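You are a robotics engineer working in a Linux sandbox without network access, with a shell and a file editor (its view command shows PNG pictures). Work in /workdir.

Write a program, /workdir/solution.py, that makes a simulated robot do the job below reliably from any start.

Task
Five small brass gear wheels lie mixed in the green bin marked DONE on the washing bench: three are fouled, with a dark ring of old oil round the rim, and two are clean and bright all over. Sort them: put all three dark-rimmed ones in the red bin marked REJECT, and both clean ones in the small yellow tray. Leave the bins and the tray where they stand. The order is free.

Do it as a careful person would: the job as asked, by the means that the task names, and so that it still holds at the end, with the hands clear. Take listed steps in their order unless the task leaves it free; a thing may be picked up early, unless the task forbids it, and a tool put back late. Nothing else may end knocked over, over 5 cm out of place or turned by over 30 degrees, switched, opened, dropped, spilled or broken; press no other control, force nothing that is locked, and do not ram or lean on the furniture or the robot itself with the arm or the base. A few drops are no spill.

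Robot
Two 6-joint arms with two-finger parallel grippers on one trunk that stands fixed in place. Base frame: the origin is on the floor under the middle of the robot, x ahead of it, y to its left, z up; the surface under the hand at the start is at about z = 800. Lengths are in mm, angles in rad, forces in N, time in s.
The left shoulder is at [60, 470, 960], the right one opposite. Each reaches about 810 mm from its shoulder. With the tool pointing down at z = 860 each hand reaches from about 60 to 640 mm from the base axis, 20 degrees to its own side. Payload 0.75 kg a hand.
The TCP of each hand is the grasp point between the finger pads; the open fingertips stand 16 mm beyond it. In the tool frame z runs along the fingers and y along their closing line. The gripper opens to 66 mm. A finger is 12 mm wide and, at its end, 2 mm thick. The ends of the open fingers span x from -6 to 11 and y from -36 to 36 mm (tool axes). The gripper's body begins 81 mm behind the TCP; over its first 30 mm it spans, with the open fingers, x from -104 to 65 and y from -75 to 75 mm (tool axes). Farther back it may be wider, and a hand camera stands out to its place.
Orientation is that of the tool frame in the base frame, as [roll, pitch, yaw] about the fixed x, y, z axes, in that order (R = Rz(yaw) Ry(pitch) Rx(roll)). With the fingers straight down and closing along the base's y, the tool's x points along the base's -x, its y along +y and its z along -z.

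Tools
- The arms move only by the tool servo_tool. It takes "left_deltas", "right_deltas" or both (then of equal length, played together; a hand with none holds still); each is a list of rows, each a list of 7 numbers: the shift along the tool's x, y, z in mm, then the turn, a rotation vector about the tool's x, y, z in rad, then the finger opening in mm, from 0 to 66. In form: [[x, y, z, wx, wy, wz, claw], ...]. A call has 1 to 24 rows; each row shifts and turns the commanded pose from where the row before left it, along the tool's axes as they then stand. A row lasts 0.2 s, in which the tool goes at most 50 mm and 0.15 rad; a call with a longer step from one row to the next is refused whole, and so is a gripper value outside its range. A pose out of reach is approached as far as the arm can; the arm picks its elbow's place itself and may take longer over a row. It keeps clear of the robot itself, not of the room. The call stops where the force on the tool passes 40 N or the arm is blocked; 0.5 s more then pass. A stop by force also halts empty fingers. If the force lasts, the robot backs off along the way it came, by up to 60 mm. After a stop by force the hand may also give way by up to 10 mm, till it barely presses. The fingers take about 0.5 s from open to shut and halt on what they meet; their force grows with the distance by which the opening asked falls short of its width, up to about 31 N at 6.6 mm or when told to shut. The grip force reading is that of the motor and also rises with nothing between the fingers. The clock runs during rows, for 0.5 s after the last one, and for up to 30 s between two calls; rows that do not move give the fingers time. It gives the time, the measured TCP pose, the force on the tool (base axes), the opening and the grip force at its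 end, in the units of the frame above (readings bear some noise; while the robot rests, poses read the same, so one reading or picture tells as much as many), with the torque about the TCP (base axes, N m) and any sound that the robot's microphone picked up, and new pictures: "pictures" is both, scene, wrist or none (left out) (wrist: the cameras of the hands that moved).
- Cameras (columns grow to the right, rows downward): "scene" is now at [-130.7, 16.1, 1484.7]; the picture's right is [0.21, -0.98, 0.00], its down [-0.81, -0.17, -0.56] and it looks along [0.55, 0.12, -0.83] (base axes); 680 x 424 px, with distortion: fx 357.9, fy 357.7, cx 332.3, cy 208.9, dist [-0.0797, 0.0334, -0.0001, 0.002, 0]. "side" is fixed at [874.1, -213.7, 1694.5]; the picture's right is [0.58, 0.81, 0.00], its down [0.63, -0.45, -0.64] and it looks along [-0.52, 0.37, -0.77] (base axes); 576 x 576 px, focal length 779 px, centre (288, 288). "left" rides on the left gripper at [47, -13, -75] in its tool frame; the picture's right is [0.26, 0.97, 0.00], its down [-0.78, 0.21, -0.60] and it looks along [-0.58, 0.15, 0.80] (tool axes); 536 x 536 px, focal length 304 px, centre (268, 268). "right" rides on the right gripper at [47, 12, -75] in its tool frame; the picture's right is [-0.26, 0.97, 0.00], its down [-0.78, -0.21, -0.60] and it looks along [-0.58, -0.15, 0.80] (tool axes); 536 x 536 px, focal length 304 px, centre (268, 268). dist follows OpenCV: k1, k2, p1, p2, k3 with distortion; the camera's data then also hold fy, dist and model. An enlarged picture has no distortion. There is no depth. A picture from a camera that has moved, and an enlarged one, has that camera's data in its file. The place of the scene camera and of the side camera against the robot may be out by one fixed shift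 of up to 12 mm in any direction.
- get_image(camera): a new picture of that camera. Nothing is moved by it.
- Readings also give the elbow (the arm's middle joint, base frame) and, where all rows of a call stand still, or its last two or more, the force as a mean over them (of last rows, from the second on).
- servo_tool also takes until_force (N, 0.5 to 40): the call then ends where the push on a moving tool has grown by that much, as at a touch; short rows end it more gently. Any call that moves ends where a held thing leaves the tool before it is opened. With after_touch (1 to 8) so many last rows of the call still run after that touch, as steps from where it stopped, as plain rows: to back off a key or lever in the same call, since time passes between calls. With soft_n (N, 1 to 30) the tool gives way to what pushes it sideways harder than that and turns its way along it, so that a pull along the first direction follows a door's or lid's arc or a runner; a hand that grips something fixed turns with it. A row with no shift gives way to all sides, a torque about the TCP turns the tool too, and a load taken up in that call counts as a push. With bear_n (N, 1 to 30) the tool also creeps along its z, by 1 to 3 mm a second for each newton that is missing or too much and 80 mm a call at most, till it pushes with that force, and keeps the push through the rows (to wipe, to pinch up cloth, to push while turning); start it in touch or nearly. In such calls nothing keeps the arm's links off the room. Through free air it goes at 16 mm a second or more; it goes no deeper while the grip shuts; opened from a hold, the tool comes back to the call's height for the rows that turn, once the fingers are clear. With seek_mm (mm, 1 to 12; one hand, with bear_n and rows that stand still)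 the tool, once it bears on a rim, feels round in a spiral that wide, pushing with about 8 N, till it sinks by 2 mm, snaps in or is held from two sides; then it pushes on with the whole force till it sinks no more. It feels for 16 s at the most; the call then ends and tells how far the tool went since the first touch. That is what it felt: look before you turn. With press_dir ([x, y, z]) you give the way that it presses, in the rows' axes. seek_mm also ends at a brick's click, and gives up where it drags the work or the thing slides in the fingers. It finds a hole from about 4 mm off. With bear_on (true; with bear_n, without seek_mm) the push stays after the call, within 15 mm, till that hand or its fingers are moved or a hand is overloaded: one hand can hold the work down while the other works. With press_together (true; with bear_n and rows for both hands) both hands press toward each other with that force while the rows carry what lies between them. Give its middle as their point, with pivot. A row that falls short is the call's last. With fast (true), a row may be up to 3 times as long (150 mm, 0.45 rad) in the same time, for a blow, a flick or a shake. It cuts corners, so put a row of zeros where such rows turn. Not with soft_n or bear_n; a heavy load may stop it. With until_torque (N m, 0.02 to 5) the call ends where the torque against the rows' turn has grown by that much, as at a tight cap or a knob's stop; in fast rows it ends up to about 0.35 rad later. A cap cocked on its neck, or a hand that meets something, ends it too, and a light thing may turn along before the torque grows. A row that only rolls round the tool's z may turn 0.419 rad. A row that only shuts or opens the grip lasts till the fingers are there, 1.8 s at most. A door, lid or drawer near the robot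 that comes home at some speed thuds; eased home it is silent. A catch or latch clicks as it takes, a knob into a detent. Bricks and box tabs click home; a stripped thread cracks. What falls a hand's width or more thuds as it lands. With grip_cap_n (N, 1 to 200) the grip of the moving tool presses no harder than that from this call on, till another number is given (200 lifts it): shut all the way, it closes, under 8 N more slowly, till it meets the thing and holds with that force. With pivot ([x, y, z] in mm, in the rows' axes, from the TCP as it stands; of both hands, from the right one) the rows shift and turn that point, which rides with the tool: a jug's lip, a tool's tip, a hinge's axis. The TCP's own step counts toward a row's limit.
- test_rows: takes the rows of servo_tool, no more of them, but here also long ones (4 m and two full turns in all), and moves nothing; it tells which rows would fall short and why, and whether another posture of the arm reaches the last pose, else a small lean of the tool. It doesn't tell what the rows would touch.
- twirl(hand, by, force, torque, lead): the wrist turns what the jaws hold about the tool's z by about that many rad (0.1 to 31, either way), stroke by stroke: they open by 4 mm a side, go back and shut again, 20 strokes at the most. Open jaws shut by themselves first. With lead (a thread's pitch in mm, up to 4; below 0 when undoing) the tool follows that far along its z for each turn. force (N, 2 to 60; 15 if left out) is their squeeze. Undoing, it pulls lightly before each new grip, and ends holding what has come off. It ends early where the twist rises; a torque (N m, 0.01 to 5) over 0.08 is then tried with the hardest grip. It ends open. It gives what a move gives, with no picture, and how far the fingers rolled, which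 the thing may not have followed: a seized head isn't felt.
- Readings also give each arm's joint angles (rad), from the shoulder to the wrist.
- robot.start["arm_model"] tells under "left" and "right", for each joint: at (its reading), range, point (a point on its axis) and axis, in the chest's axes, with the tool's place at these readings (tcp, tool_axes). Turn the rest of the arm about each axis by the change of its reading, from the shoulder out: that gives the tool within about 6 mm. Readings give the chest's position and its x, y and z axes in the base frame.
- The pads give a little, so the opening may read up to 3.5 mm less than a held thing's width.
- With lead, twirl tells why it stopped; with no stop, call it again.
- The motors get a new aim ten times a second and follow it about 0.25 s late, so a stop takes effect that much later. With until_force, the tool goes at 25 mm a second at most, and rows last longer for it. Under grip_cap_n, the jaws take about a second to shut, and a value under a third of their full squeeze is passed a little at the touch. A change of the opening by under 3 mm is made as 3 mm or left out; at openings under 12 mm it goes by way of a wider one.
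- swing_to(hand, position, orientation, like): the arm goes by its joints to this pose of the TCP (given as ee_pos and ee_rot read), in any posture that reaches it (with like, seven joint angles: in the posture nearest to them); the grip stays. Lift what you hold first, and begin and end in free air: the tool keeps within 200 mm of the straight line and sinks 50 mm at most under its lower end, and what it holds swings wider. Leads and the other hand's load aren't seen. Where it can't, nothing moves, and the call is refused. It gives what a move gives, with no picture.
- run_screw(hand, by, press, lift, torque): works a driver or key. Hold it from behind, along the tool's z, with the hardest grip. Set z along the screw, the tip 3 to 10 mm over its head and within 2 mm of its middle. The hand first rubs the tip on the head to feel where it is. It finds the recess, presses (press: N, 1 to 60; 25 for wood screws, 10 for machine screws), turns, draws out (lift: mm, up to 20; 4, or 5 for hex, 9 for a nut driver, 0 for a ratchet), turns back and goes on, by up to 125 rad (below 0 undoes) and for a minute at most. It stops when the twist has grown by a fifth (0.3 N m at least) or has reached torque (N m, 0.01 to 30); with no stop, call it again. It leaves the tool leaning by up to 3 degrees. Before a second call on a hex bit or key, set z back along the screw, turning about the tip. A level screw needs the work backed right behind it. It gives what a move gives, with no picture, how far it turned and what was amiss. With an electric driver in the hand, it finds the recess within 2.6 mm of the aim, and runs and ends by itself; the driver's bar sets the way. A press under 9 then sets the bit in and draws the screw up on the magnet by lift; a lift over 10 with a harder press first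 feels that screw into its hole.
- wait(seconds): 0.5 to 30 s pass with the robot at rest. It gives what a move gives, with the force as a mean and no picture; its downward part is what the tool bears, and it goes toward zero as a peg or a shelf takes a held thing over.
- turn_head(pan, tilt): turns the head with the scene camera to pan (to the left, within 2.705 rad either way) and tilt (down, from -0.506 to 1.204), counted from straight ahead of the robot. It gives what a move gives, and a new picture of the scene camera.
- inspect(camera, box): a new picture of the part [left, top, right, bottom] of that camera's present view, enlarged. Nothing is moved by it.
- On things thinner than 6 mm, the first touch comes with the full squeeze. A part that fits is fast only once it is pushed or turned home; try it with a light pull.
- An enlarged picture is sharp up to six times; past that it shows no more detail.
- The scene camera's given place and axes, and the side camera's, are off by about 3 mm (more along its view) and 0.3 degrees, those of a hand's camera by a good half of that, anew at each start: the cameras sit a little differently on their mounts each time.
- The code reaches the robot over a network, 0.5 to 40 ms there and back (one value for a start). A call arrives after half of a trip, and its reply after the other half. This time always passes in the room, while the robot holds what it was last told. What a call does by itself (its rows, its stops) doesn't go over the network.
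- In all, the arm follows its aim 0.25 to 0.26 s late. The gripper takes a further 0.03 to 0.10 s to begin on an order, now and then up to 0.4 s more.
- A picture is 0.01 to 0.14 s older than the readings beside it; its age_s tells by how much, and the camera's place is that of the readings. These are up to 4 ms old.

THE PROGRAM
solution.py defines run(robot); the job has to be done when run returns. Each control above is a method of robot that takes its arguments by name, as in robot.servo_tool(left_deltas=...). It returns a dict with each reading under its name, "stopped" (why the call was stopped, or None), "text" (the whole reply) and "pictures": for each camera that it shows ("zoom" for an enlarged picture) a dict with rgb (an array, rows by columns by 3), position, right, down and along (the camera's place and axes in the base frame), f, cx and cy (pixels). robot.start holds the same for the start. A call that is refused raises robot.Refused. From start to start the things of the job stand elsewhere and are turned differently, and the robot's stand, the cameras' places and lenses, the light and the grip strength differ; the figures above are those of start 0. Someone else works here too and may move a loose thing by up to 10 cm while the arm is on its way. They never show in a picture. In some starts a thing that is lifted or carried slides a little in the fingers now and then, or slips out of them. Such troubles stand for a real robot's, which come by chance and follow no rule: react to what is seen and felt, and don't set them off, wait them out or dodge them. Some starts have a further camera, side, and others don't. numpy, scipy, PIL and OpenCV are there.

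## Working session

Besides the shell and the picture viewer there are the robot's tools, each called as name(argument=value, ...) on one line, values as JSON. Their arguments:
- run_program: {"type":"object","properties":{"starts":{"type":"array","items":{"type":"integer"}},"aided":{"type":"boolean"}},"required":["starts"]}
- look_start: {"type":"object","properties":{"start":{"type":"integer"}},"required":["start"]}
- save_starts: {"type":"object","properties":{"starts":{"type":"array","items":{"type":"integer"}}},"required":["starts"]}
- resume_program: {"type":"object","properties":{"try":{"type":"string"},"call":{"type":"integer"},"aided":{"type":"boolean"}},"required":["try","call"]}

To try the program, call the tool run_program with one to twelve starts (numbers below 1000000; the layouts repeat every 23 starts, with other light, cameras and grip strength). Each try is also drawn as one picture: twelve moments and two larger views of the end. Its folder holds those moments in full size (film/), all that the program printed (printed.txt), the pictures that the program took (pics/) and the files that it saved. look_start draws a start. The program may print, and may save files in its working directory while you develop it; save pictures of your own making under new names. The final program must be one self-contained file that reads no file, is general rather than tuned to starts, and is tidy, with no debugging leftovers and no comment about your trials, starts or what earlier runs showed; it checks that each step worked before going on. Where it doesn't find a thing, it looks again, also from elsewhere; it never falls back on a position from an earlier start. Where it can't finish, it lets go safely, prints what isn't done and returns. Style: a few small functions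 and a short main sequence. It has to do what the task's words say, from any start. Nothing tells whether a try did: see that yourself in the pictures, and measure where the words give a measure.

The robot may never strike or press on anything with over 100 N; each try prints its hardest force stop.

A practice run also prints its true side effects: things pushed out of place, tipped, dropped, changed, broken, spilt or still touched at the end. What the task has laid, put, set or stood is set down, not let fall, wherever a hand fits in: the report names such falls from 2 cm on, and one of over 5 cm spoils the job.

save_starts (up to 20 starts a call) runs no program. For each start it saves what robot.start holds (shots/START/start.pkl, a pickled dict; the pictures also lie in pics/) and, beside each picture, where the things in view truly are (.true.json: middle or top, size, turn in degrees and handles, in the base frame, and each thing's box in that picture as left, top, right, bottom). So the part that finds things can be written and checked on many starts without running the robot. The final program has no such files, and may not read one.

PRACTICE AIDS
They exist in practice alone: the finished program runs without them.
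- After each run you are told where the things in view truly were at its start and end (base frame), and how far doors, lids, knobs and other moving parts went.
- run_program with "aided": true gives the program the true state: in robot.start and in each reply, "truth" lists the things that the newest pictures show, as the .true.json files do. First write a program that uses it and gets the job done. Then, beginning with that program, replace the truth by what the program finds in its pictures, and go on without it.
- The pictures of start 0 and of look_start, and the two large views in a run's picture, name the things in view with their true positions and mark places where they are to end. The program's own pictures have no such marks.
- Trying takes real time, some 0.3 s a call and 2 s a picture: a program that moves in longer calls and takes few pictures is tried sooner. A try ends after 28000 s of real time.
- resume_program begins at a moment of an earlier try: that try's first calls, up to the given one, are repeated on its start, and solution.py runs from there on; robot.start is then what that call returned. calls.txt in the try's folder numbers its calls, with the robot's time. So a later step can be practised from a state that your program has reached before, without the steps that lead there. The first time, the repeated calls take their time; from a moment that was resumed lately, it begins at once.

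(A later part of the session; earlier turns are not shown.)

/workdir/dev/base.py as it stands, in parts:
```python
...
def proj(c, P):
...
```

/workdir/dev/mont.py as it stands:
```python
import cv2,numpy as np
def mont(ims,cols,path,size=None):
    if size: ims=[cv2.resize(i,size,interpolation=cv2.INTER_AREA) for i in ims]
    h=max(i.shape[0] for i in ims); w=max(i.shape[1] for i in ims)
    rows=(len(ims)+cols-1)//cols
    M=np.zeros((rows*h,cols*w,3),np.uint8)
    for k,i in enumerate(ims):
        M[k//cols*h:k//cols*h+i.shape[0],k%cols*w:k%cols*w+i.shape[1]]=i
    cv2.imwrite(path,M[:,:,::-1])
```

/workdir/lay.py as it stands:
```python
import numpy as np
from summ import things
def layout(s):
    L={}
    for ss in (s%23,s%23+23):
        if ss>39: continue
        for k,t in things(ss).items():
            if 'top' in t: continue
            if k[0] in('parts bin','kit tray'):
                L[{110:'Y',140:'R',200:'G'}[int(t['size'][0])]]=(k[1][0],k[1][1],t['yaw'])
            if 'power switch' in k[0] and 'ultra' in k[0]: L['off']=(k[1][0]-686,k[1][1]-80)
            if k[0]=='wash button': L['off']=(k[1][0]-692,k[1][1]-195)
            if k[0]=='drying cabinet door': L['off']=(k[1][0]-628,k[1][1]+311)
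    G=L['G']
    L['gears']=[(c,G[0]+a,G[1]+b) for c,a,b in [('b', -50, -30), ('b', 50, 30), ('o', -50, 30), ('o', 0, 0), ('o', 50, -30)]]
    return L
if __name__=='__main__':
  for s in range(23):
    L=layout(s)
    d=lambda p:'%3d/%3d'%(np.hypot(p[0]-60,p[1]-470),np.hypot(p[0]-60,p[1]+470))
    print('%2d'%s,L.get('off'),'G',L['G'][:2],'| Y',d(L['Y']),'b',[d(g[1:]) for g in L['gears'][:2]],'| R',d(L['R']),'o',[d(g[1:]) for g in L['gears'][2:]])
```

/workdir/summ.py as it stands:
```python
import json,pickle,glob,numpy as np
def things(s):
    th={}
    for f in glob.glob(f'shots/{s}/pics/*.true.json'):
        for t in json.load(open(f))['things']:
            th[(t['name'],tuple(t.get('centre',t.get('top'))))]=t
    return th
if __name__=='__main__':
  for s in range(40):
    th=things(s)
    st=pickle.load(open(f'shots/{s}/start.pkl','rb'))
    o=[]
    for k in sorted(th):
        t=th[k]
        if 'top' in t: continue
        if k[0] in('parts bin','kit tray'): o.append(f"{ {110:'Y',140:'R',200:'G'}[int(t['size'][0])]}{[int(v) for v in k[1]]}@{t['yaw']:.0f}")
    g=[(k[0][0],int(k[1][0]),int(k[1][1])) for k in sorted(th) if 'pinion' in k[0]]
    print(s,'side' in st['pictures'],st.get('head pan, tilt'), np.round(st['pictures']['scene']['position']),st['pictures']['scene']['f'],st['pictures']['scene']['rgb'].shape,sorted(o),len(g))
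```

```bash
cd /workdir; cat > dev/col.py <<'E'
import sys,pickle; sys.path[:0]=['/workdir/dev','/workdir']
import numpy as np, cv2
from base import proj
from lay import layout
def verts(x,y,a,w,l,h,hf):
    a=np.radians(a); R=np.array([[np.cos(a),-np.sin(a)],[np.sin(a),np.cos(a)]])
    prof=[(l/2,0),(l/2,h),(-l/2+h-hf,h),(-l/2,hf),(-l/2,0)]
    V=np.array([[s*w/2,v,z] for s in(-1,1) for v,z in prof],float)
    V[:,:2]=V[:,:2]@R.T+[x,y]; V[:,2]+=800
    return V
D={'G':(200,260,90,45),'R':(140,200,70,35),'Y':(110,110,40,40)}
acc={}
for s in range(40):
    st=pickle.load(open(f'shots/{s}/start.pkl','rb')); L=layout(s)
    for cam in('scene','left','right'):
        c=st['pictures'][cam]; im=cv2.GaussianBlur(c['rgb'],(0,0),1).astype(np.float32)/255
        hsv=cv2.cvtColor(im,cv2.COLOR_RGB2HSV); ms={}
        for k in D:
            m=np.zeros(im.shape[:2],np.uint8); V=verts(*L[k],*D[k])
            if ((V-c['position'])@c['along']).min()<50: continue
            cv2.fillConvexPoly(m,cv2.convexHull(proj(c,V).astype(np.int32)),1); ms[k]=m
        e=np.ones((9,9)) if cam=='scene' else np.ones((51,51))
        allm=cv2.dilate(sum(ms.values()).astype(np.uint8),e) if ms else 0
        H,S,V=hsv[...,0],hsv[...,1],hsv[...,2]
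        for k,m in list(ms.items())+[('B',None)]:
            m=(allm==0) if k=='B' else cv2.erode(m,e)>0
            if k in 'BG': m=m&(H>90)&(H<200)&(S>.25)&(V>.12)
            if k=='R': m=m&((H<30)|(H>320))&(S>.25)&(V>.12)
            if k=='Y': m=m&(H>20)&(H<80)&(S>.25)&(V>.2)
            if m.sum()<500: continue
            h=(H[m]+60)%360-60
            acc.setdefault((k,cam=='scene'),[]).append([*np.percentile(h,[10,50,90]),*np.percentile(S[m]*100,[5,50,95]),*np.percentile(V[m]*100,[5,95])])
np.set_printoptions(precision=0,suppress=True,linewidth=200)
for k in sorted(acc):
    a=np.array(acc[k]); print(k,len(a),'min',a.min(0),'med',np.median(a,0),'max',a.max(0))
E
python3 dev/col.py
```

```text
('B', False) 80 min [135. 140. 143.  25.  32.  42.  16.  52.] med [146. 150. 151.  36.  45.  51.  26.  63.] max [171. 196. 199.  44.  50.  56.  56.  79.]
('B', True) 40 min [131. 137. 140.  29.  41.  49.  16.  44.] med [146. 150. 151.  32.  46.  54.  26.  62.] max [154. 156. 158.  40.  49.  85.  33.  76.]
('G', False) 77 min [118. 129. 133.  28.  49.  68.  15.  53.] med [131. 135. 138.  43.  61.  86.  26.  65.] max [144. 151. 197.  51.  72.  94.  38.  87.]
('G', True) 40 min [116. 129. 135.  41.  56.  81.  18.  42.] med [131. 136. 139.  45.  63.  89.  24.  57.] max [135. 140. 142.  55.  78.  93.  32.  73.]
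('R', False) 39 min [-14. -12.  -7.  40.  47.  58.  26.  74.] med [-1. -1.  0. 55. 61. 82. 46. 91.] max [  0.   0.   2.  62.  76.  92.  76. 100.]
('R', True) 40 min [-3. -3. -2. 46. 60. 76. 25. 59.] med [-1. -1.  1. 60. 72. 90. 40. 83.] max [  0.   2.   5.  73.  80.  93.  53. 100.]
('Y', False) 28 min [38. 40. 40. 44. 64. 67. 25. 79.] med [43. 44. 45. 67. 74. 84. 84. 98.] max [ 48.  53.  57.  82.  89. 100. 100. 100.]
('Y', True) 40 min [39. 40. 43. 45. 73. 90. 23. 67.] med [42. 44. 48. 76. 87. 99. 51. 90.] max [ 47.  48.  56.  86.  94. 100.  71. 100.]
```

```bash
cd /workdir; python3 - <<'E'
import sys,pickle; sys.path[:0]=['dev']
import numpy as np, cv2
from base import proj
L=pickle.load(open('runs/003_start0/log.pkl','rb'))
c=[e['r']['pictures']['zoom'] for e in L if e['tag']=='zoombin'][7]
im=c['rgb'].astype(np.float32)
t=np.linspace(0,2*np.pi,256,endpoint=False); r=np.arange(0,22,.5)
best=None
for dx in np.arange(-20,20,.5):
  for dy in np.arange(-20,20,.5):
    P=np.stack([405+dx+16*np.cos(t),101+dy+16*np.sin(t),819+0*t],-1)
    uv=(proj(c,P)-.5).astype(np.float32)[None]
    F=np.abs(np.fft.rfft(cv2.remap(im,uv[...,0],uv[...,1],1)[0,:,0]))[10:25]
    if best is None or F.max()>best[0]: best=(F.max(),dx,dy,F.argmax()+10)
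print(best)
_,dx,dy,n=best
P=np.stack([405+dx+r[:,None]*np.cos(t),101+dy+r[:,None]*np.sin(t),819+0*r[:,None]*t],-1)
uv=(proj(c,P)-.5).astype(np.float32); A=cv2.remap(im,uv[...,0],uv[...,1],1)[...,0]
F=np.abs(np.fft.rfft(A,axis=1))/256
for i in range(24,42): print(r[i],F[i,0].round(),F[i,n].round(),end=' | ')
E
cat > dev/p_see.py <<'E'
"""Sorts five brass gears out of the green bin: fouled ones to the red bin, clean ones to the yellow tray."""
from dataclasses import dataclass, field

import cv2
import numpy as np
from scipy.spatial.transform import Rotation

BENCH_Z = 800.0
GEAR_RADIUS, HUB_RADIUS, GEAR_HEIGHT, TEETH = 17.5, 11.0, 16.0, 16
GEAR_TOP_Z = BENCH_Z + 19.0
HOME = {"fouled": "red", "clean": "yellow"}
COUNT = {"fouled": 3, "clean": 2}


def spin(angle):
    return np.array([[np.cos(angle), -np.sin(angle)], [np.sin(angle), np.cos(angle)]])


# ---------------------------------------------------------------- the things on the bench

@dataclass(eq=False)
class Gear:
    kind: str
    xy: np.ndarray


@dataclass(eq=False)
class Box:
    """An open bin or tray; its front wall, at the local -y end, may be lower than the others."""
    colour: str
    width: float
    length: float
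    height: float
    front: float
    wall: float
    xy: np.ndarray = None
    yaw: float = 0.0
    contents: list = field(default_factory=list)

    def local(self, xy):
        return (xy - self.xy) @ spin(self.yaw)

    def world(self, xy):
        return xy @ spin(self.yaw).T + self.xy

    def holds(self, xy, margin=0.0):
        return np.all(np.abs(self.local(xy)) < np.array([self.width, self.length]) / 2 - margin, axis=-1)

    def corners(self):
        end, slope = self.length / 2, self.height - self.front
        side = [(end, 0), (end, self.height), (slope - end, self.height), (-end, self.front), (-end, 0)]
        return np.array([(s * self.width / 2, y, BENCH_Z + z) for s in (-1, 1) for y, z in side])

    def clearance(self, points):
        """How far each point stays beside or above the nearest wall."""
        x, y = np.moveaxis(self.local(points[..., :2]), -1, 0)
        z = points[..., 2] - BENCH_Z
        across, along = np.abs(x) - self.width / 2, np.abs(y) - self.length / 2
        side_top = np.minimum(self.height, self.front + np.maximum(y + self.length / 2, 0))
        end_top = np.where(y > 0, self.height, self.front)
        sides = np.maximum(np.maximum(np.abs(across) - self.wall, along), z - side_top)
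        ends = np.maximum(np.maximum(np.abs(along) - self.wall, across), z - end_top)
        return np.minimum(sides, ends)


def known_boxes():
    return {"green": Box("green", 200, 260, 90, 45, 4), "red": Box("red", 140, 200, 70, 35, 4),
            "yellow": Box("yellow", 110, 110, 40, 40, 3)}


# ---------------------------------------------------------------- seeing

def project(picture, points):
    """Pixel coordinates of points in the base frame; far outside the picture for those behind the camera."""
    offset = points - picture["position"]
    depth = np.maximum(offset @ picture["along"], 1e-3)
    x, y = (np.clip(offset @ picture[axis] / depth, -2, 2) for axis in ("right", "down"))
    k1, k2, p1, p2, k3 = picture.get("dist", np.zeros(5))
    r2 = np.minimum(x * x + y * y, 2.5)
    gain = 1 + r2 * (k1 + r2 * (k2 + r2 * k3))
    u = x * gain + 2 * p1 * x * y + p2 * (r2 + 2 * x * x)
    v = y * gain + p1 * (r2 + 2 * y * y) + 2 * p2 * x * y
    return np.stack([picture["cx"] + picture["f"] * u, picture["cy"] + picture.get("fy", picture["f"]) * v], -1)


class TopView:
    """A picture laid out on the level plane of the gear tops: columns run along x, rows along y."""

    def __init__(self, picture, centre, half_size, step):
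        self.eye, self.step = np.asarray(picture["position"]), step
        self.origin = np.asarray(centre, float) - half_size
        columns, rows = (2 * np.broadcast_to(half_size, 2) / step).astype(int) + 1
        x, y = np.meshgrid(self.origin[0] + step * np.arange(columns), self.origin[1] + step * np.arange(rows))
        uv = (project(picture, np.stack([x, y, np.full_like(x, GEAR_TOP_Z)], -1)) - 0.5).astype(np.float32)
        source = cv2.GaussianBlur(picture["rgb"].astype(np.float32) / 255, (0, 0), 0.7)
        self.rgb = cv2.remap(source, uv[..., 0], uv[..., 1], cv2.INTER_LINEAR)
        self.hue, self.saturation, self.value = cv2.split(cv2.cvtColor(self.rgb, cv2.COLOR_RGB2HSV))

    def cells(self, points):
        """Where points above or below the plane appear in this view."""
        scale = (GEAR_TOP_Z - self.eye[2]) / np.minimum(points[:, 2:] - self.eye[2], -10)
        return (self.eye[:2] + (points[:, :2] - self.eye[:2]) * scale - self.origin) / self.step

    def colour_mask(self, colour):
        hue, saturation, lit = self.hue, self.saturation, self.value > 0.12
        if colour == "red":
            return lit & ((hue < 16) | (hue > 335)) & (saturation > 0.35)
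        if colour == "yellow":
            return lit & (hue > 30) & (hue < 64) & (saturation > 0.45)
        green = lit & (hue > 100) & (hue < 175) & (saturation > 0.3)
        bench_hue = np.percentile(hue[green], 65) if green.any() else 150
        return green & (hue < bench_hue - 6) & (saturation > 0.42)


def fit_box(view, box, guess, search):
    """Lays the box's outline over its colour, within `search` of the guess.

    Returns (x, y, yaw), the part of the outline seen in that colour, and the part of what is seen that disagrees.
    Dark grey and unseen places count neither way, since the robot may be hiding the box there.
    """
    mask = view.colour_mask(box.colour)
    hidden = (view.value < 0.12) | ((view.saturation < 0.3) & (view.value < 0.45))
    weight = np.where(mask, 1, np.where(hidden, 0, np.where(view.saturation < 0.3, -0.3, -1))).astype(np.float32)
    corners = box.corners()

    def outline(pose):
        points = np.c_[corners[:, :2] @ spin(pose[2]).T + pose[:2], corners[:, 2]]
        return cv2.convexHull((view.cells(points) * 16).astype(np.int32))

    def inside(pose):
        return cv2.fillConvexPoly(np.zeros(mask.shape, np.uint8), outline(pose), 1, shift=4)

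    def score(pose):
        change = pose - guess
        return float(np.vdot(weight, inside(pose))) * view.step ** 2 - 0.05 * (change[:2] @ change[:2]) + 20 * np.cos(change[2])

    def climb(pose, stride):
        best = score(pose)
        moves = np.array([(x, y, a / 90) for x in (-1, 0, 1) for y in (-1, 0, 1) for a in (-1, 0, 1)])
        while stride > 0.7:
            scores = [score(pose + stride * move) for move in moves]
            if max(scores) > best:
                pose, best = pose + stride * moves[np.argmax(scores)], max(scores)
            else:
                stride /= 2
        return best, pose

    shifts = np.linspace(-search, search, 2 * int(search / 25) + 1) if search >= 25 else [0]
    turns = np.radians(np.arange(0, 90 if box.width == box.length else 360, 30) - 30) if search >= 25 else [0]
    seeds = [max((guess + (x, y, turn) for x in shifts for y in shifts), key=score) for turn in turns]
    _, pose = max((climb(seed, 12.0) for seed in sorted(seeds, key=score)[-6:]), key=lambda result: result[0])
    covered = inside(pose) > 0
    near = cv2.dilate(covered.astype(np.uint8), np.ones((int(60 / view.step),) * 2)) > 0
    right = (mask & covered).sum()
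    wrong = (covered & (weight == -1)).sum() + (mask & near & ~covered).sum()
    return pose, right / max(cv2.contourArea(outline(pose)) / 256, 1), wrong / max(right + wrong, 1)


def find_box(picture, box):
    """Searches the whole bench in one picture; returns what fit_box gives for the best patch of colour, or None."""
    view = TopView(picture, (460, 0), np.array([300, 760]), 4.0)
    mask = cv2.morphologyEx(view.colour_mask(box.colour).astype(np.uint8), cv2.MORPH_OPEN, np.ones((3, 3)))
    _, _, stats, centres = cv2.connectedComponentsWithStats(mask)
    fits = []
    for i in 1 + np.argsort(-stats[1:, cv2.CC_STAT_AREA])[:3]:
        if stats[i, cv2.CC_STAT_AREA] * view.step ** 2 > 0.2 * box.width * box.length:
            centre = view.origin + centres[i] * view.step
            close = TopView(picture, centre, box.length + 40, 2.0)
            close.colour_mask = lambda colour, wide=view: TopView.colour_mask(close, colour)
            fits.append(fit_box(close, box, np.r_[centre, 0], 50))
    return max(fits, key=lambda fit: fit[1] - 2 * fit[2], default=None)


def ring_mean(view, image, inner, outer, wave=0):
    """The mean of an image over a ring round every point; with `wave`, the strength of so many teeth on it."""
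    axis = view.step * np.arange(-int(outer / view.step) - 1, int(outer / view.step) + 2)
    radius, angle = np.hypot(*np.meshgrid(axis, axis)), np.arctan2(*np.meshgrid(axis, axis))
    ring = np.clip(np.minimum(radius - inner if inner else 9, outer - radius) / view.step + 0.5, 0, 1)
    ring /= ring.sum()
    image = image.astype(np.float32)
    if not wave:
        return cv2.filter2D(image, -1, ring)
    return np.hypot(*(cv2.filter2D(image, -1, ring * part(wave * angle)) for part in (np.cos, np.sin)))


def find_gears(picture, centre, half_size):
    """A fouled gear is a brass hub in a dark ring; a clean one is brass right out to its teeth."""
    view = TopView(picture, centre, half_size + 25, 0.75)
    red, green, blue = cv2.split(view.rgb)
    yellowness = (np.minimum(red, green) - blue) / (view.value + 0.08)
    brass = np.clip(np.maximum((yellowness - 0.08) / 0.1, (np.minimum(red, green) - 0.88) / 0.08), 0, 1)
    brass *= (red > 0.85 * green) & (green > 0.55 * red)
    grey = (view.saturation < 0.35) | (view.value < 0.1)

    hub, ring = ring_mean(view, brass, 0, HUB_RADIUS), ring_mean(view, brass, HUB_RADIUS, 15)
    dimmer = ring_mean(view, view.value, 13, 16) < 0.8 * ring_mean(view, view.value, 0, 9)
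    fouled = (hub - ring) * (dimmer & (ring_mean(view, grey, 13, 16) > 0.55))
    face = ring_mean(view, brass, 0, 16)
    clean = (face - ring_mean(view, brass, 17, 22)) * (ring_mean(view, brass, 11, 14.5) > 0.8)

    gears = []
    for kind, response in (("fouled", fouled), ("clean", clean)):
        while response.max() > 0.6:
            row, column = np.unravel_index(response.argmax(), response.shape)
            gears.append(Gear(kind, view.origin + view.step * np.array([column, row])))
            gears[-1].score = response.max()
            cv2.circle(response, (int(column), int(row)), int(25 / view.step), 0, -1)
    return gears
E
cat > dev/t_box.py <<'E'
import sys,pickle,time; sys.path[:0]=['/workdir/dev','/workdir']
from p_see import *
from lay import layout
np.set_printoptions(precision=0,suppress=True)
cam=sys.argv[1]
for s in range(int(sys.argv[2]),int(sys.argv[3])):
    st=pickle.load(open(f'shots/{s}/start.pkl','rb')); L=layout(s); o=[]; t=time.time()
    if cam not in st['pictures']: continue
    for k,b in zip('GRY',known_boxes().values()):
        f=find_box(st['pictures'][cam],b)
        if f is None: o.append(k+' none'); continue
        per=90 if k=='Y' else 360
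        o.append('%s %3.0f %3.0f %4.0f° %.2f %.2f'%(k,*(f[0][:2]-L[k][:2]),(np.degrees(f[0][2])-L[k][2]+per/2)%per-per/2,f[1],f[2]))
    print('%2d'%s,' | '.join(o),'%.1fs'%(time.time()-t))
E
python3 dev/t_box.py scene 0 40
```

```text
(np.float32(14087.97), np.float64(8.5), np.float64(-4.5), np.int64(16))
12.0 232.0 0.0 | 12.5 235.0 0.0 | 13.0 238.0 0.0 | 13.5 240.0 0.0 | 14.0 241.0 0.0 | 14.5 241.0 1.0 | 15.0 226.0 12.0 | 15.5 188.0 43.0 | 16.0 165.0 55.0 | 16.5 148.0 59.0 | 17.0 132.0 58.0 | 17.5 117.0 53.0 | 18.0 93.0 36.0 | 18.5 60.0 8.0 | 19.0 53.0 1.0 | 19.5 52.0 1.0 | 20.0 52.0 1.0 | 20.5 52.0 1.0 |  0 G   9  -2    0° 0.85 0.10 | R   7  -5    0° 0.98 0.03 | Y   8  -5   -2° 1.00 0.03 0.3s
 1 G  10 -12   -3° 0.83 0.11 | R  10  -4    0° 0.99 0.01 | Y  12  -8   -0° 1.00 0.04 0.4s
 2 G -31 -45  180° 0.30 0.62 | R  17  -8    1° 0.95 0.05 | Y  14 -17   -4° 0.48 0.06 0.4s
 3 G -51 -37 -180° 0.40 0.51 | R  -6  -3   -1° 0.95 0.02 | Y -10  -1   -1° 0.96 0.04 0.4s
 4 G  17  -2    0° 0.89 0.10 | R  14  -0    0° 1.00 0.05 | Y  17  -2    0° 0.93 0.09 0.3s
 5 G   3   3   -0° 0.81 0.11 | R  -1   6    2° 0.95 0.03 | Y   3   3    1° 0.92 0.04 0.4s
 6 G   9  -6   -0° 0.88 0.12 | R   4  -3    0° 1.00 0.02 | Y   6  -5   -0° 1.01 0.03 0.5s
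 7 G -113  11  174° 0.28 0.56 | R  15   2   -1° 0.93 0.04 | Y  18  -5    1° 1.03 0.02 0.4s
 8 G   9   3 -180° 0.64 0.35 | R  11   6   -0° 0.99 0.03 | Y   9   4   -0° 1.02 0.02 0.3s
 9 G  14   1   -1° 0.85 0.11 | R   5  -4   -1° 0.99 0.02 | Y   4  -1    1° 1.01 0.03 0.3s
10 G   1  -5 -180° 0.61 0.36 | R  -6  -5    1° 1.00 0.01 | Y  -5  -6    1° 0.99 0.03 0.3s
11 G -12   5   -0° 0.85 0.12 | R -10   2    0° 0.96 0.02 | Y  -8   4   -2° 0.93 0.05 0.3s
12 G -47 -31  180° 0.37 0.55 | R -13   0   -1° 0.99 0.02 | Y  -4   0   -0° 1.02 0.02 0.4s
13 G  17  -5   -3° 0.68 0.16 | R  15   5   -1° 0.94 0.03 | Y  17  -3    1° 0.91 0.04 0.4s
14 G  -4  -3   -0° 0.86 0.12 | R   0  -5   -0° 1.01 0.02 | Y  -3  -5   -1° 1.01 0.02 0.3s
15 G   8  -7   -0° 0.76 0.12 | R   6  -5   -0° 0.99 0.02 | Y   6  -5    0° 1.00 0.03 0.4s
16 G  -6  -9    0° 0.87 0.11 | R  -3  -6   -0° 1.00 0.02 | Y   0 -11    0° 1.02 0.04 0.4s
17 G  -3  -4   -0° 0.88 0.12 | R  -6   2   -1° 1.02 0.01 | Y  -4  -6    1° 0.92 0.03 0.4s
18 G  11 -16   -2° 0.76 0.13 | R   5  -4    0° 0.99 0.02 | Y   8 -13   -1° 1.01 0.02 0.3s
19 G   4  -3    0° 0.87 0.10 | R   6  -1    0° 1.01 0.05 | Y   9  -5   -2° 1.02 0.04 0.5s
20 G  14  10    0° 0.85 0.11 | R  17  11    1° 1.00 0.02 | Y  14   9   -1° 0.97 0.04 0.4s
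21 G  10  -2   -1° 0.87 0.12 | R  14   8   -1° 0.96 0.02 | Y  12  -0    0° 0.99 0.05 0.4s
22 G  10  -1    0° 0.87 0.12 | R   9  -0   -0° 0.97 0.01 | Y  12  -9   -4° 0.54 0.11 0.3s
23 G   5  -2    0° 0.87 0.12 | R   5  -2    1° 0.98 0.03 | Y   2  -5   -0° 1.01 0.03 0.3s
24 G -12   4    0° 0.87 0.12 | R -10   8   -0° 1.00 0.02 | Y  -8   2   -1° 0.69 0.18 0.3s
25 G -127   3 -171° 0.29 0.60 | R   1   8    4° 0.93 0.05 | Y   1   6    0° 0.51 0.05 0.3s
26 G  35  12    0° 0.70 0.24 | R   4  16    0° 1.01 0.02 | Y   1   8   -1° 1.00 0.03 0.3s
27 G  18   1    0° 0.81 0.11 | R  13   2   -1° 1.01 0.05 | Y  17  -1    1° 0.88 0.14 0.3s
28 G -107 -49 -177° 0.27 0.63 | R   4  12    2° 0.94 0.07 | Y   5   6   -0° 0.99 0.04 0.4s
29 G  26   8   -2° 0.88 0.12 | R  21  12    2° 1.01 0.03 | Y  22   3    0° 1.02 0.02 0.4s
30 G  -4  -9   -1° 0.86 0.11 | R   1 -10   -1° 0.99 0.02 | Y  -4  -6   -0° 1.00 0.03 0.4s
31 G  -4  -3   -0° 0.82 0.12 | R  -2  -6   -0° 0.99 0.02 | Y  -6  -5   -1° 0.99 0.04 0.4s
32 G -81 -10 -175° 0.43 0.47 | R  -2  -6    0° 0.99 0.03 | Y  -1  -3    1° 1.03 0.03 0.5s
33 G -46  -6  178° 0.50 0.42 | R   6  -3    1° 0.98 0.02 | Y   6  -8    0° 1.02 0.02 0.5s
34 G -45  -3 -179° 0.53 0.40 | R   2   1    1° 0.98 0.04 | Y  -3  -4   -1° 0.99 0.04 0.5s
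35 G -45 -24 -180° 0.42 0.47 | R -12   8   -0° 0.98 0.02 | Y  -4   9    0° 1.02 0.02 0.4s
36 G  -2  -0   -2° 0.85 0.11 | R   1   4   -1° 0.85 0.03 | Y   2   3   -0° 1.01 0.03 0.4s
37 G  25   9    0° 0.79 0.13 | R  -1   6   -0° 1.00 0.02 | Y  -4   6   -0° 1.00 0.03 0.4s
38 G   5  -1   -0° 0.91 0.13 | R   2   3   -1° 1.02 0.02 | Y   2  -3    1° 1.00 0.03 0.6s
39 G   5 -10   -0° 0.87 0.11 | R   4  -5   -0° 1.00 0.02 | Y  12 -12    0° 1.03 0.05 0.4s
```

```bash
cd /workdir; cat > dev/t_g.py <<'E'
import sys,pickle,time; sys.path[:0]=['/workdir/dev','/workdir']
from p_see import *
from lay import layout
from mont import mont
ims=[]
for s in (2,7,12,26,28,37):
    st=pickle.load(open(f'shots/{s}/start.pkl','rb')); L=layout(s)
    v=TopView(st['pictures']['scene'],L['G'][:2],300,2.)
    g=lambda a:np.repeat(np.clip(a*255,0,255).astype(np.uint8)[...,None],3,2)
    ims+=[(v.rgb*255).astype(np.uint8),g((v.hue-120)/45),g(v.colour_mask('green')*1.)]
mont(ims,6,'pics/a.png')
E
python3 dev/t_g.py
```

```text
(no output)
```

View /workdir/pics/a.png

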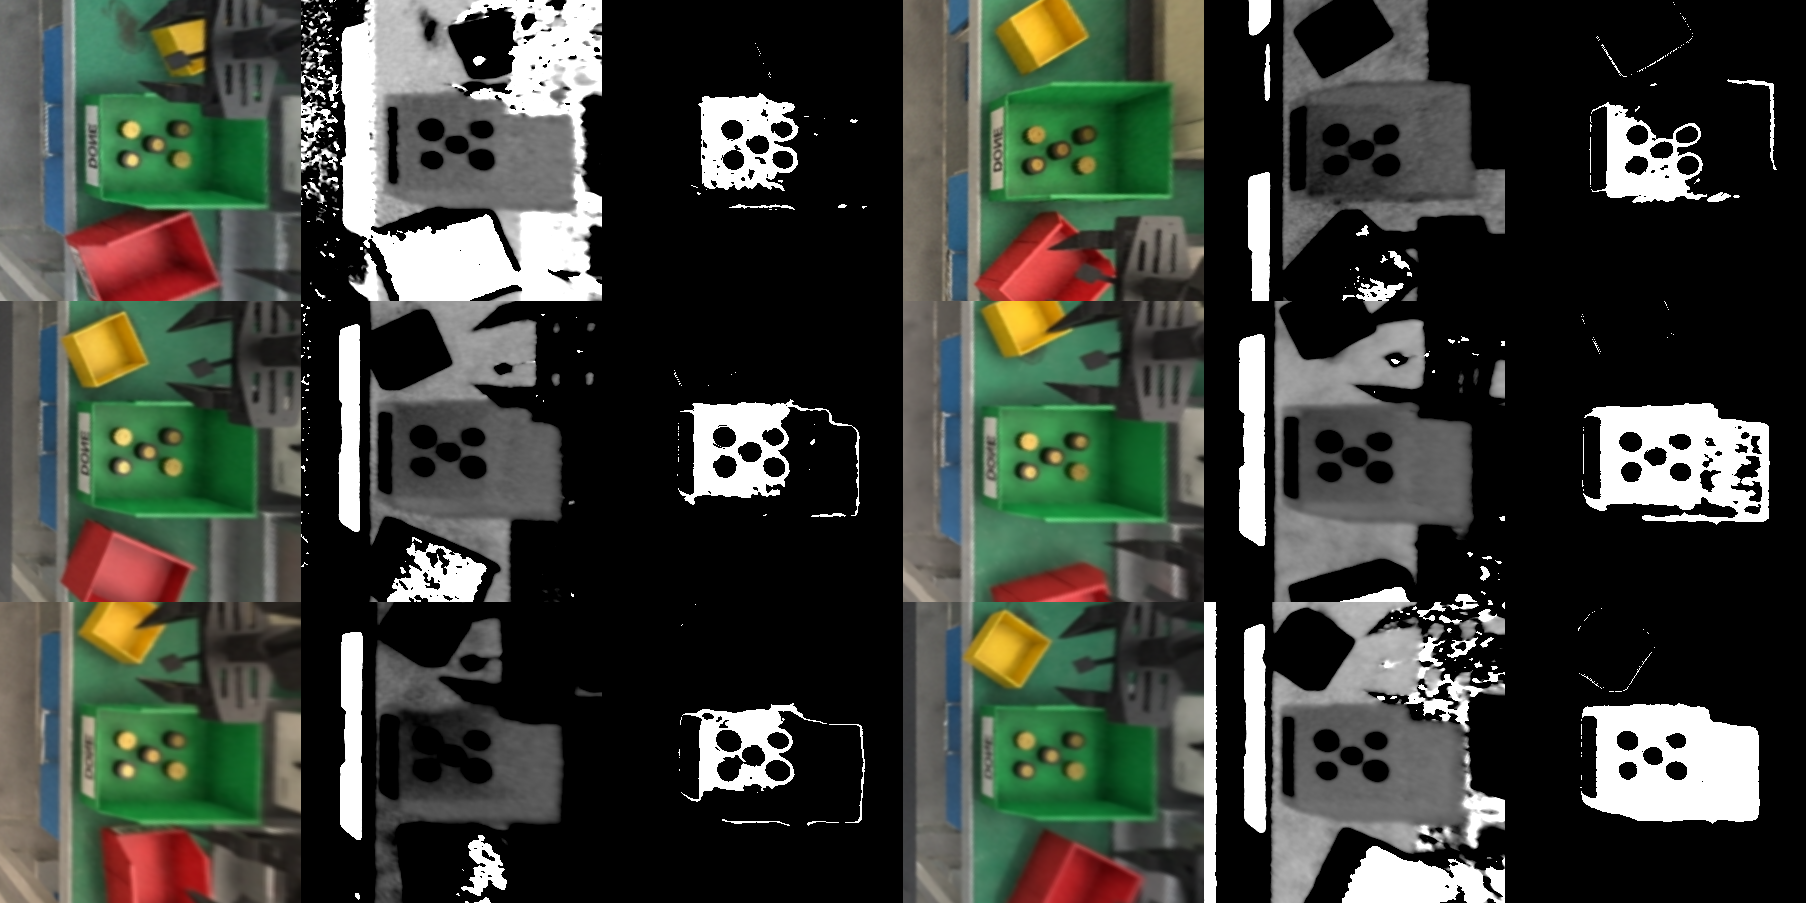

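```bash
cd /workdir; python3 - <<'E'
s=open('dev/p_see.py').read()
s=s.replace('''        self.hue, self.saturation, self.value = cv2.split(cv2.cvtColor(self.rgb, cv2.COLOR_RGB2HSV))
''','''        self.hue, self.saturation, self.value = cv2.split(cv2.cvtColor(self.rgb, cv2.COLOR_RGB2HSV))
        greens = greenness(source[::4, ::4])
        self.bench_green = np.percentile(greens[greens > 0], 35) if greens.any() else 1.3
''')
s=s.replace('''        green = lit & (hue > 100) & (hue < 175) & (saturation > 0.3)
        bench_hue = np.percentile(hue[green], 65) if green.any() else 150
        return green & (hue < bench_hue - 6) & (saturation > 0.42)
''','''        return greenness(self.rgb) > 1.17 * min(self.bench_green, 1.55)
''')
s=s.replace('''class TopView:''','''def greenness(rgb):
    """Green over blue for green pixels, else 0: the green bin has more of it than the green bench."""
    red, green, blue = np.moveaxis(rgb, -1, 0)
    return np.where((green > 1.5 * red) & (green > 1.1 * blue) & (green > 0.12), green / (blue + 0.01), 0)


class TopView:''')
s=s.replace('''            close.colour_mask = lambda colour, wide=view: TopView.colour_mask(close, colour)
''','')
s=s.replace('''    hidden = (view.value < 0.12) | ((view.saturation < 0.3) & (view.value < 0.45))
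''','''    hidden = (view.value < 0.12) | ((view.saturation < 0.3) & (view.value < 0.45)) | ((view.hue > 30) & (view.hue < 100))
''')
open('dev/p_see.py','w').write(s)
E
python3 dev/t_box.py scene 0 40 | cut -c1-60 | paste - - ; python3 dev/t_box.py side 0 24 | cut -c1-100
```

```text
 0 G   6  -4    0° 0.84 0.05 | R   7  -5    0° 0.98 0.02 | Y	 1 G  11 -10   -1° 0.83 0.05 | R  10  -5    1° 0.99 0.01 | Y
 2 G  14  -9   -1° 0.79 0.05 | R  17  -8    1° 0.95 0.04 | Y	 3 G -11  -4   -1° 0.83 0.05 | R  -6  -3   -1° 0.95 0.02 | Y
 4 G  46  -6    2° 0.86 0.06 | R  14  -0    0° 1.00 0.05 | Y	 5 G  -3   3   -0° 0.81 0.05 | R  -1   6    2° 0.95 0.03 | Y
 6 G   7  -5   -0° 0.90 0.03 | R   4  -3    0° 1.00 0.02 | Y	 7 G  18  -2    1° 0.88 0.05 | R  15   2   -1° 0.93 0.03 | Y
 8 G   8   4   -0° 0.87 0.05 | R  11   6   -0° 0.99 0.03 | Y	 9 G   4  -1   -0° 0.87 0.03 | R   5  -3   -0° 0.98 0.02 | Y
10 G  -6  -7   -0° 0.83 0.06 | R  -4  -5    1° 1.00 0.01 | Y	11 G -13   5    0° 0.85 0.06 | R -10   2    0° 0.96 0.02 | Y
12 G  -7  -0    0° 0.82 0.05 | R  -7   3   -1° 0.99 0.02 | Y	13 G  18  -5   -2° 0.69 0.06 | R  15   5   -1° 0.94 0.03 | Y
14 G  -5  -5   -0° 0.85 0.05 | R   0  -5   -0° 1.01 0.02 | Y	15 G  13 -10   -2° 0.77 0.05 | R   6  -5   -0° 0.99 0.02 | Y
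16 G  -2 -10    0° 0.89 0.04 | R  -3  -5   -0° 1.00 0.02 | Y	17 G  -2  -3    0° 0.89 0.04 | R  -6   2   -1° 1.02 0.01 | Y
18 G  12 -15   -2° 0.75 0.06 | R   5  -4    0° 0.99 0.02 | Y	19 G   7  -4    0° 0.88 0.04 | R   6  -1    0° 1.01 0.05 | Y
20 G  13  10   -0° 0.84 0.06 | R  17  11    1° 1.00 0.02 | Y	21 G  11  -1   -1° 0.88 0.05 | R  14   8   -1° 0.96 0.02 | Y
22 G   7  -2    0° 0.87 0.06 | R   9  -0   -0° 0.97 0.01 | Y	23 G   2  -3    0° 0.87 0.05 | R   5  -2    1° 0.98 0.03 | Y
24 G -13   7    0° 0.91 0.03 | R -10   8   -0° 1.00 0.02 | Y	25 G  -2   6    0° 0.87 0.05 | R   1   8    4° 0.93 0.04 | Y
26 G   3  13    0° 0.84 0.04 | R   4  16    0° 1.01 0.02 | Y	27 G  18  -3   -0° 0.82 0.05 | R  13   2   -1° 1.01 0.05 | Y
28 G   3   7    0° 0.80 0.05 | R   4  12    2° 0.94 0.05 | Y	29 G  22   7   -2° 0.88 0.06 | R  21  12    2° 1.01 0.03 | Y
30 G   0  -9    0° 0.87 0.04 | R   1 -10   -1° 0.99 0.02 | Y	31 G  -8  -3    0° 0.81 0.07 | R  -2  -6   -0° 0.99 0.02 | Y
32 G  -4  -4   -0° 0.87 0.04 | R  -2  -6    0° 0.99 0.02 | Y	33 G   5 -11   -1° 0.84 0.05 | R   6  -3    1° 0.98 0.02 | Y
34 G  -4  -2    0° 0.86 0.06 | R   0   0    1° 0.98 0.04 | Y	35 G  -5  11   -0° 0.75 0.05 | R  -8  11    0° 0.99 0.02 | Y
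36 G   1   1   -1° 0.86 0.05 | R   1   4   -1° 0.85 0.03 | Y	37 G  -5   8    0° 0.82 0.05 | R  -1   6   -0° 1.00 0.02 | Y
38 G   7  -1   -0° 0.90 0.06 | R   2   3   -1° 1.02 0.02 | Y	39 G   6  -8    0° 0.88 0.04 | R   4  -5   -0° 1.00 0.02 | Y
 0 G  -8  -6   -0° 0.89 0.03 | R  -2  -6    0° 1.01 0.01 | Y  -0  -9   -1° 0.94 0.00 0.4s
 1 G   2  -7   -0° 0.90 0.04 | R   1  -5    1° 1.01 0.02 | Y   4  -6   -1° 0.51 0.00 0.3s
 2 G  -5  -9    2° 0.87 0.05 | R   0  -7   -1° 0.99 0.02 | Y   1  -8   -3° 0.61 0.23 0.5s
 3 G -14   1    0° 0.92 0.03 | R  -8   1   -1° 1.00 0.01 | Y -10   1   -1° 1.01 0.00 0.6s
 4 G   4   1    2° 0.74 0.03 | R   0   3   -0° 0.97 0.01 | Y  10 -38    1° 0.27 0.14 0.4s
 5 G   3   7   -0° 0.93 0.04 | R   3   5    1° 1.01 0.01 | Y   4   3    1° 0.83 0.11 0.4s
 6 G  99  11  -20° 0.66 0.10 | R  50 -19    6° 0.61 0.06 | Y none 0.4s
 7 G   6   3   -0° 0.93 0.02 | R   5   3   -1° 1.02 0.02 | Y   7   5    1° 1.00 0.00 0.4s
 8 G -19 -31  -89° 0.49 0.12 | R  -2   1    0° 0.83 0.00 | Y -50 -37  -10° 0.55 0.08 0.3s
 9 G   5   2    1° 0.93 0.03 | R   5   3    0° 0.74 0.02 | Y   5  -2    1° 1.01 0.03 0.4s
10 G -11  -4    1° 0.87 0.04 | R  -3  -3    0° 0.97 0.01 | Y  -5  -4   -1° 1.02 0.00 0.4s
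11 G  -8  12    2° 0.70 0.03 | R  -9  15    0° 0.94 0.01 | Y  -9   8    0° 0.29 0.00 0.3s
12 G  -3  -1   -0° 0.91 0.03 | R  -3   1    0° 0.99 0.02 | Y   2  -1    2° 0.99 0.08 0.4s
13 G   5  -4    0° 0.92 0.04 | R   3  -2   -0° 1.01 0.02 | Y   6  -5    1° 0.85 0.00 0.3s
14 G -13  -4    0° 0.90 0.04 | R  -6  -1   -0° 1.00 0.01 | Y  -3  -1   -2° 1.01 0.01 0.3s
15 G   3 -11    0° 0.79 0.04 | R  -1  -7   -0° 1.00 0.01 | Y   2 -10    1° 0.99 0.00 0.3s
16 G  -5  -5   -0° 0.93 0.03 | R  -0  -6    0° 0.96 0.01 | Y  -3  -7    1° 1.02 0.00 0.4s
17 G 102  81 -169° 0.67 0.10 | R   1  20    2° 0.98 0.04 | Y  23  23  -25° 0.95 0.07 0.3s
18 G  -4  -8    0° 0.86 0.02 | R  -5  -6    0° 1.02 0.02 | Y  -4  -7    0° 0.87 0.00 0.3s
19 G   4  -8    0° 0.88 0.03 | R   6  -6    0° 0.99 0.02 | Y   5  -9   -1° 0.66 0.00 0.3s
20 G  10  -2    0° 0.93 0.02 | R  10   1    0° 1.01 0.01 | Y  10  -5    1° 0.82 0.16 0.3s
21 G   7   3    0° 0.91 0.03 | R   7   7   -0° 0.48 0.04 | Y   9   5    1° 1.02 0.00 0.3s
22 G -13  -4    0° 0.88 0.05 | R  -4   1    0° 1.01 0.01 | Y  -2  -4   -0° 1.01 0.00 0.3s
23 G -12  -4    0° 0.90 0.04 | R  -8  -3    0° 1.01 0.01 | Y  -7  -5   -1° 1.00 0.00 0.3s
```

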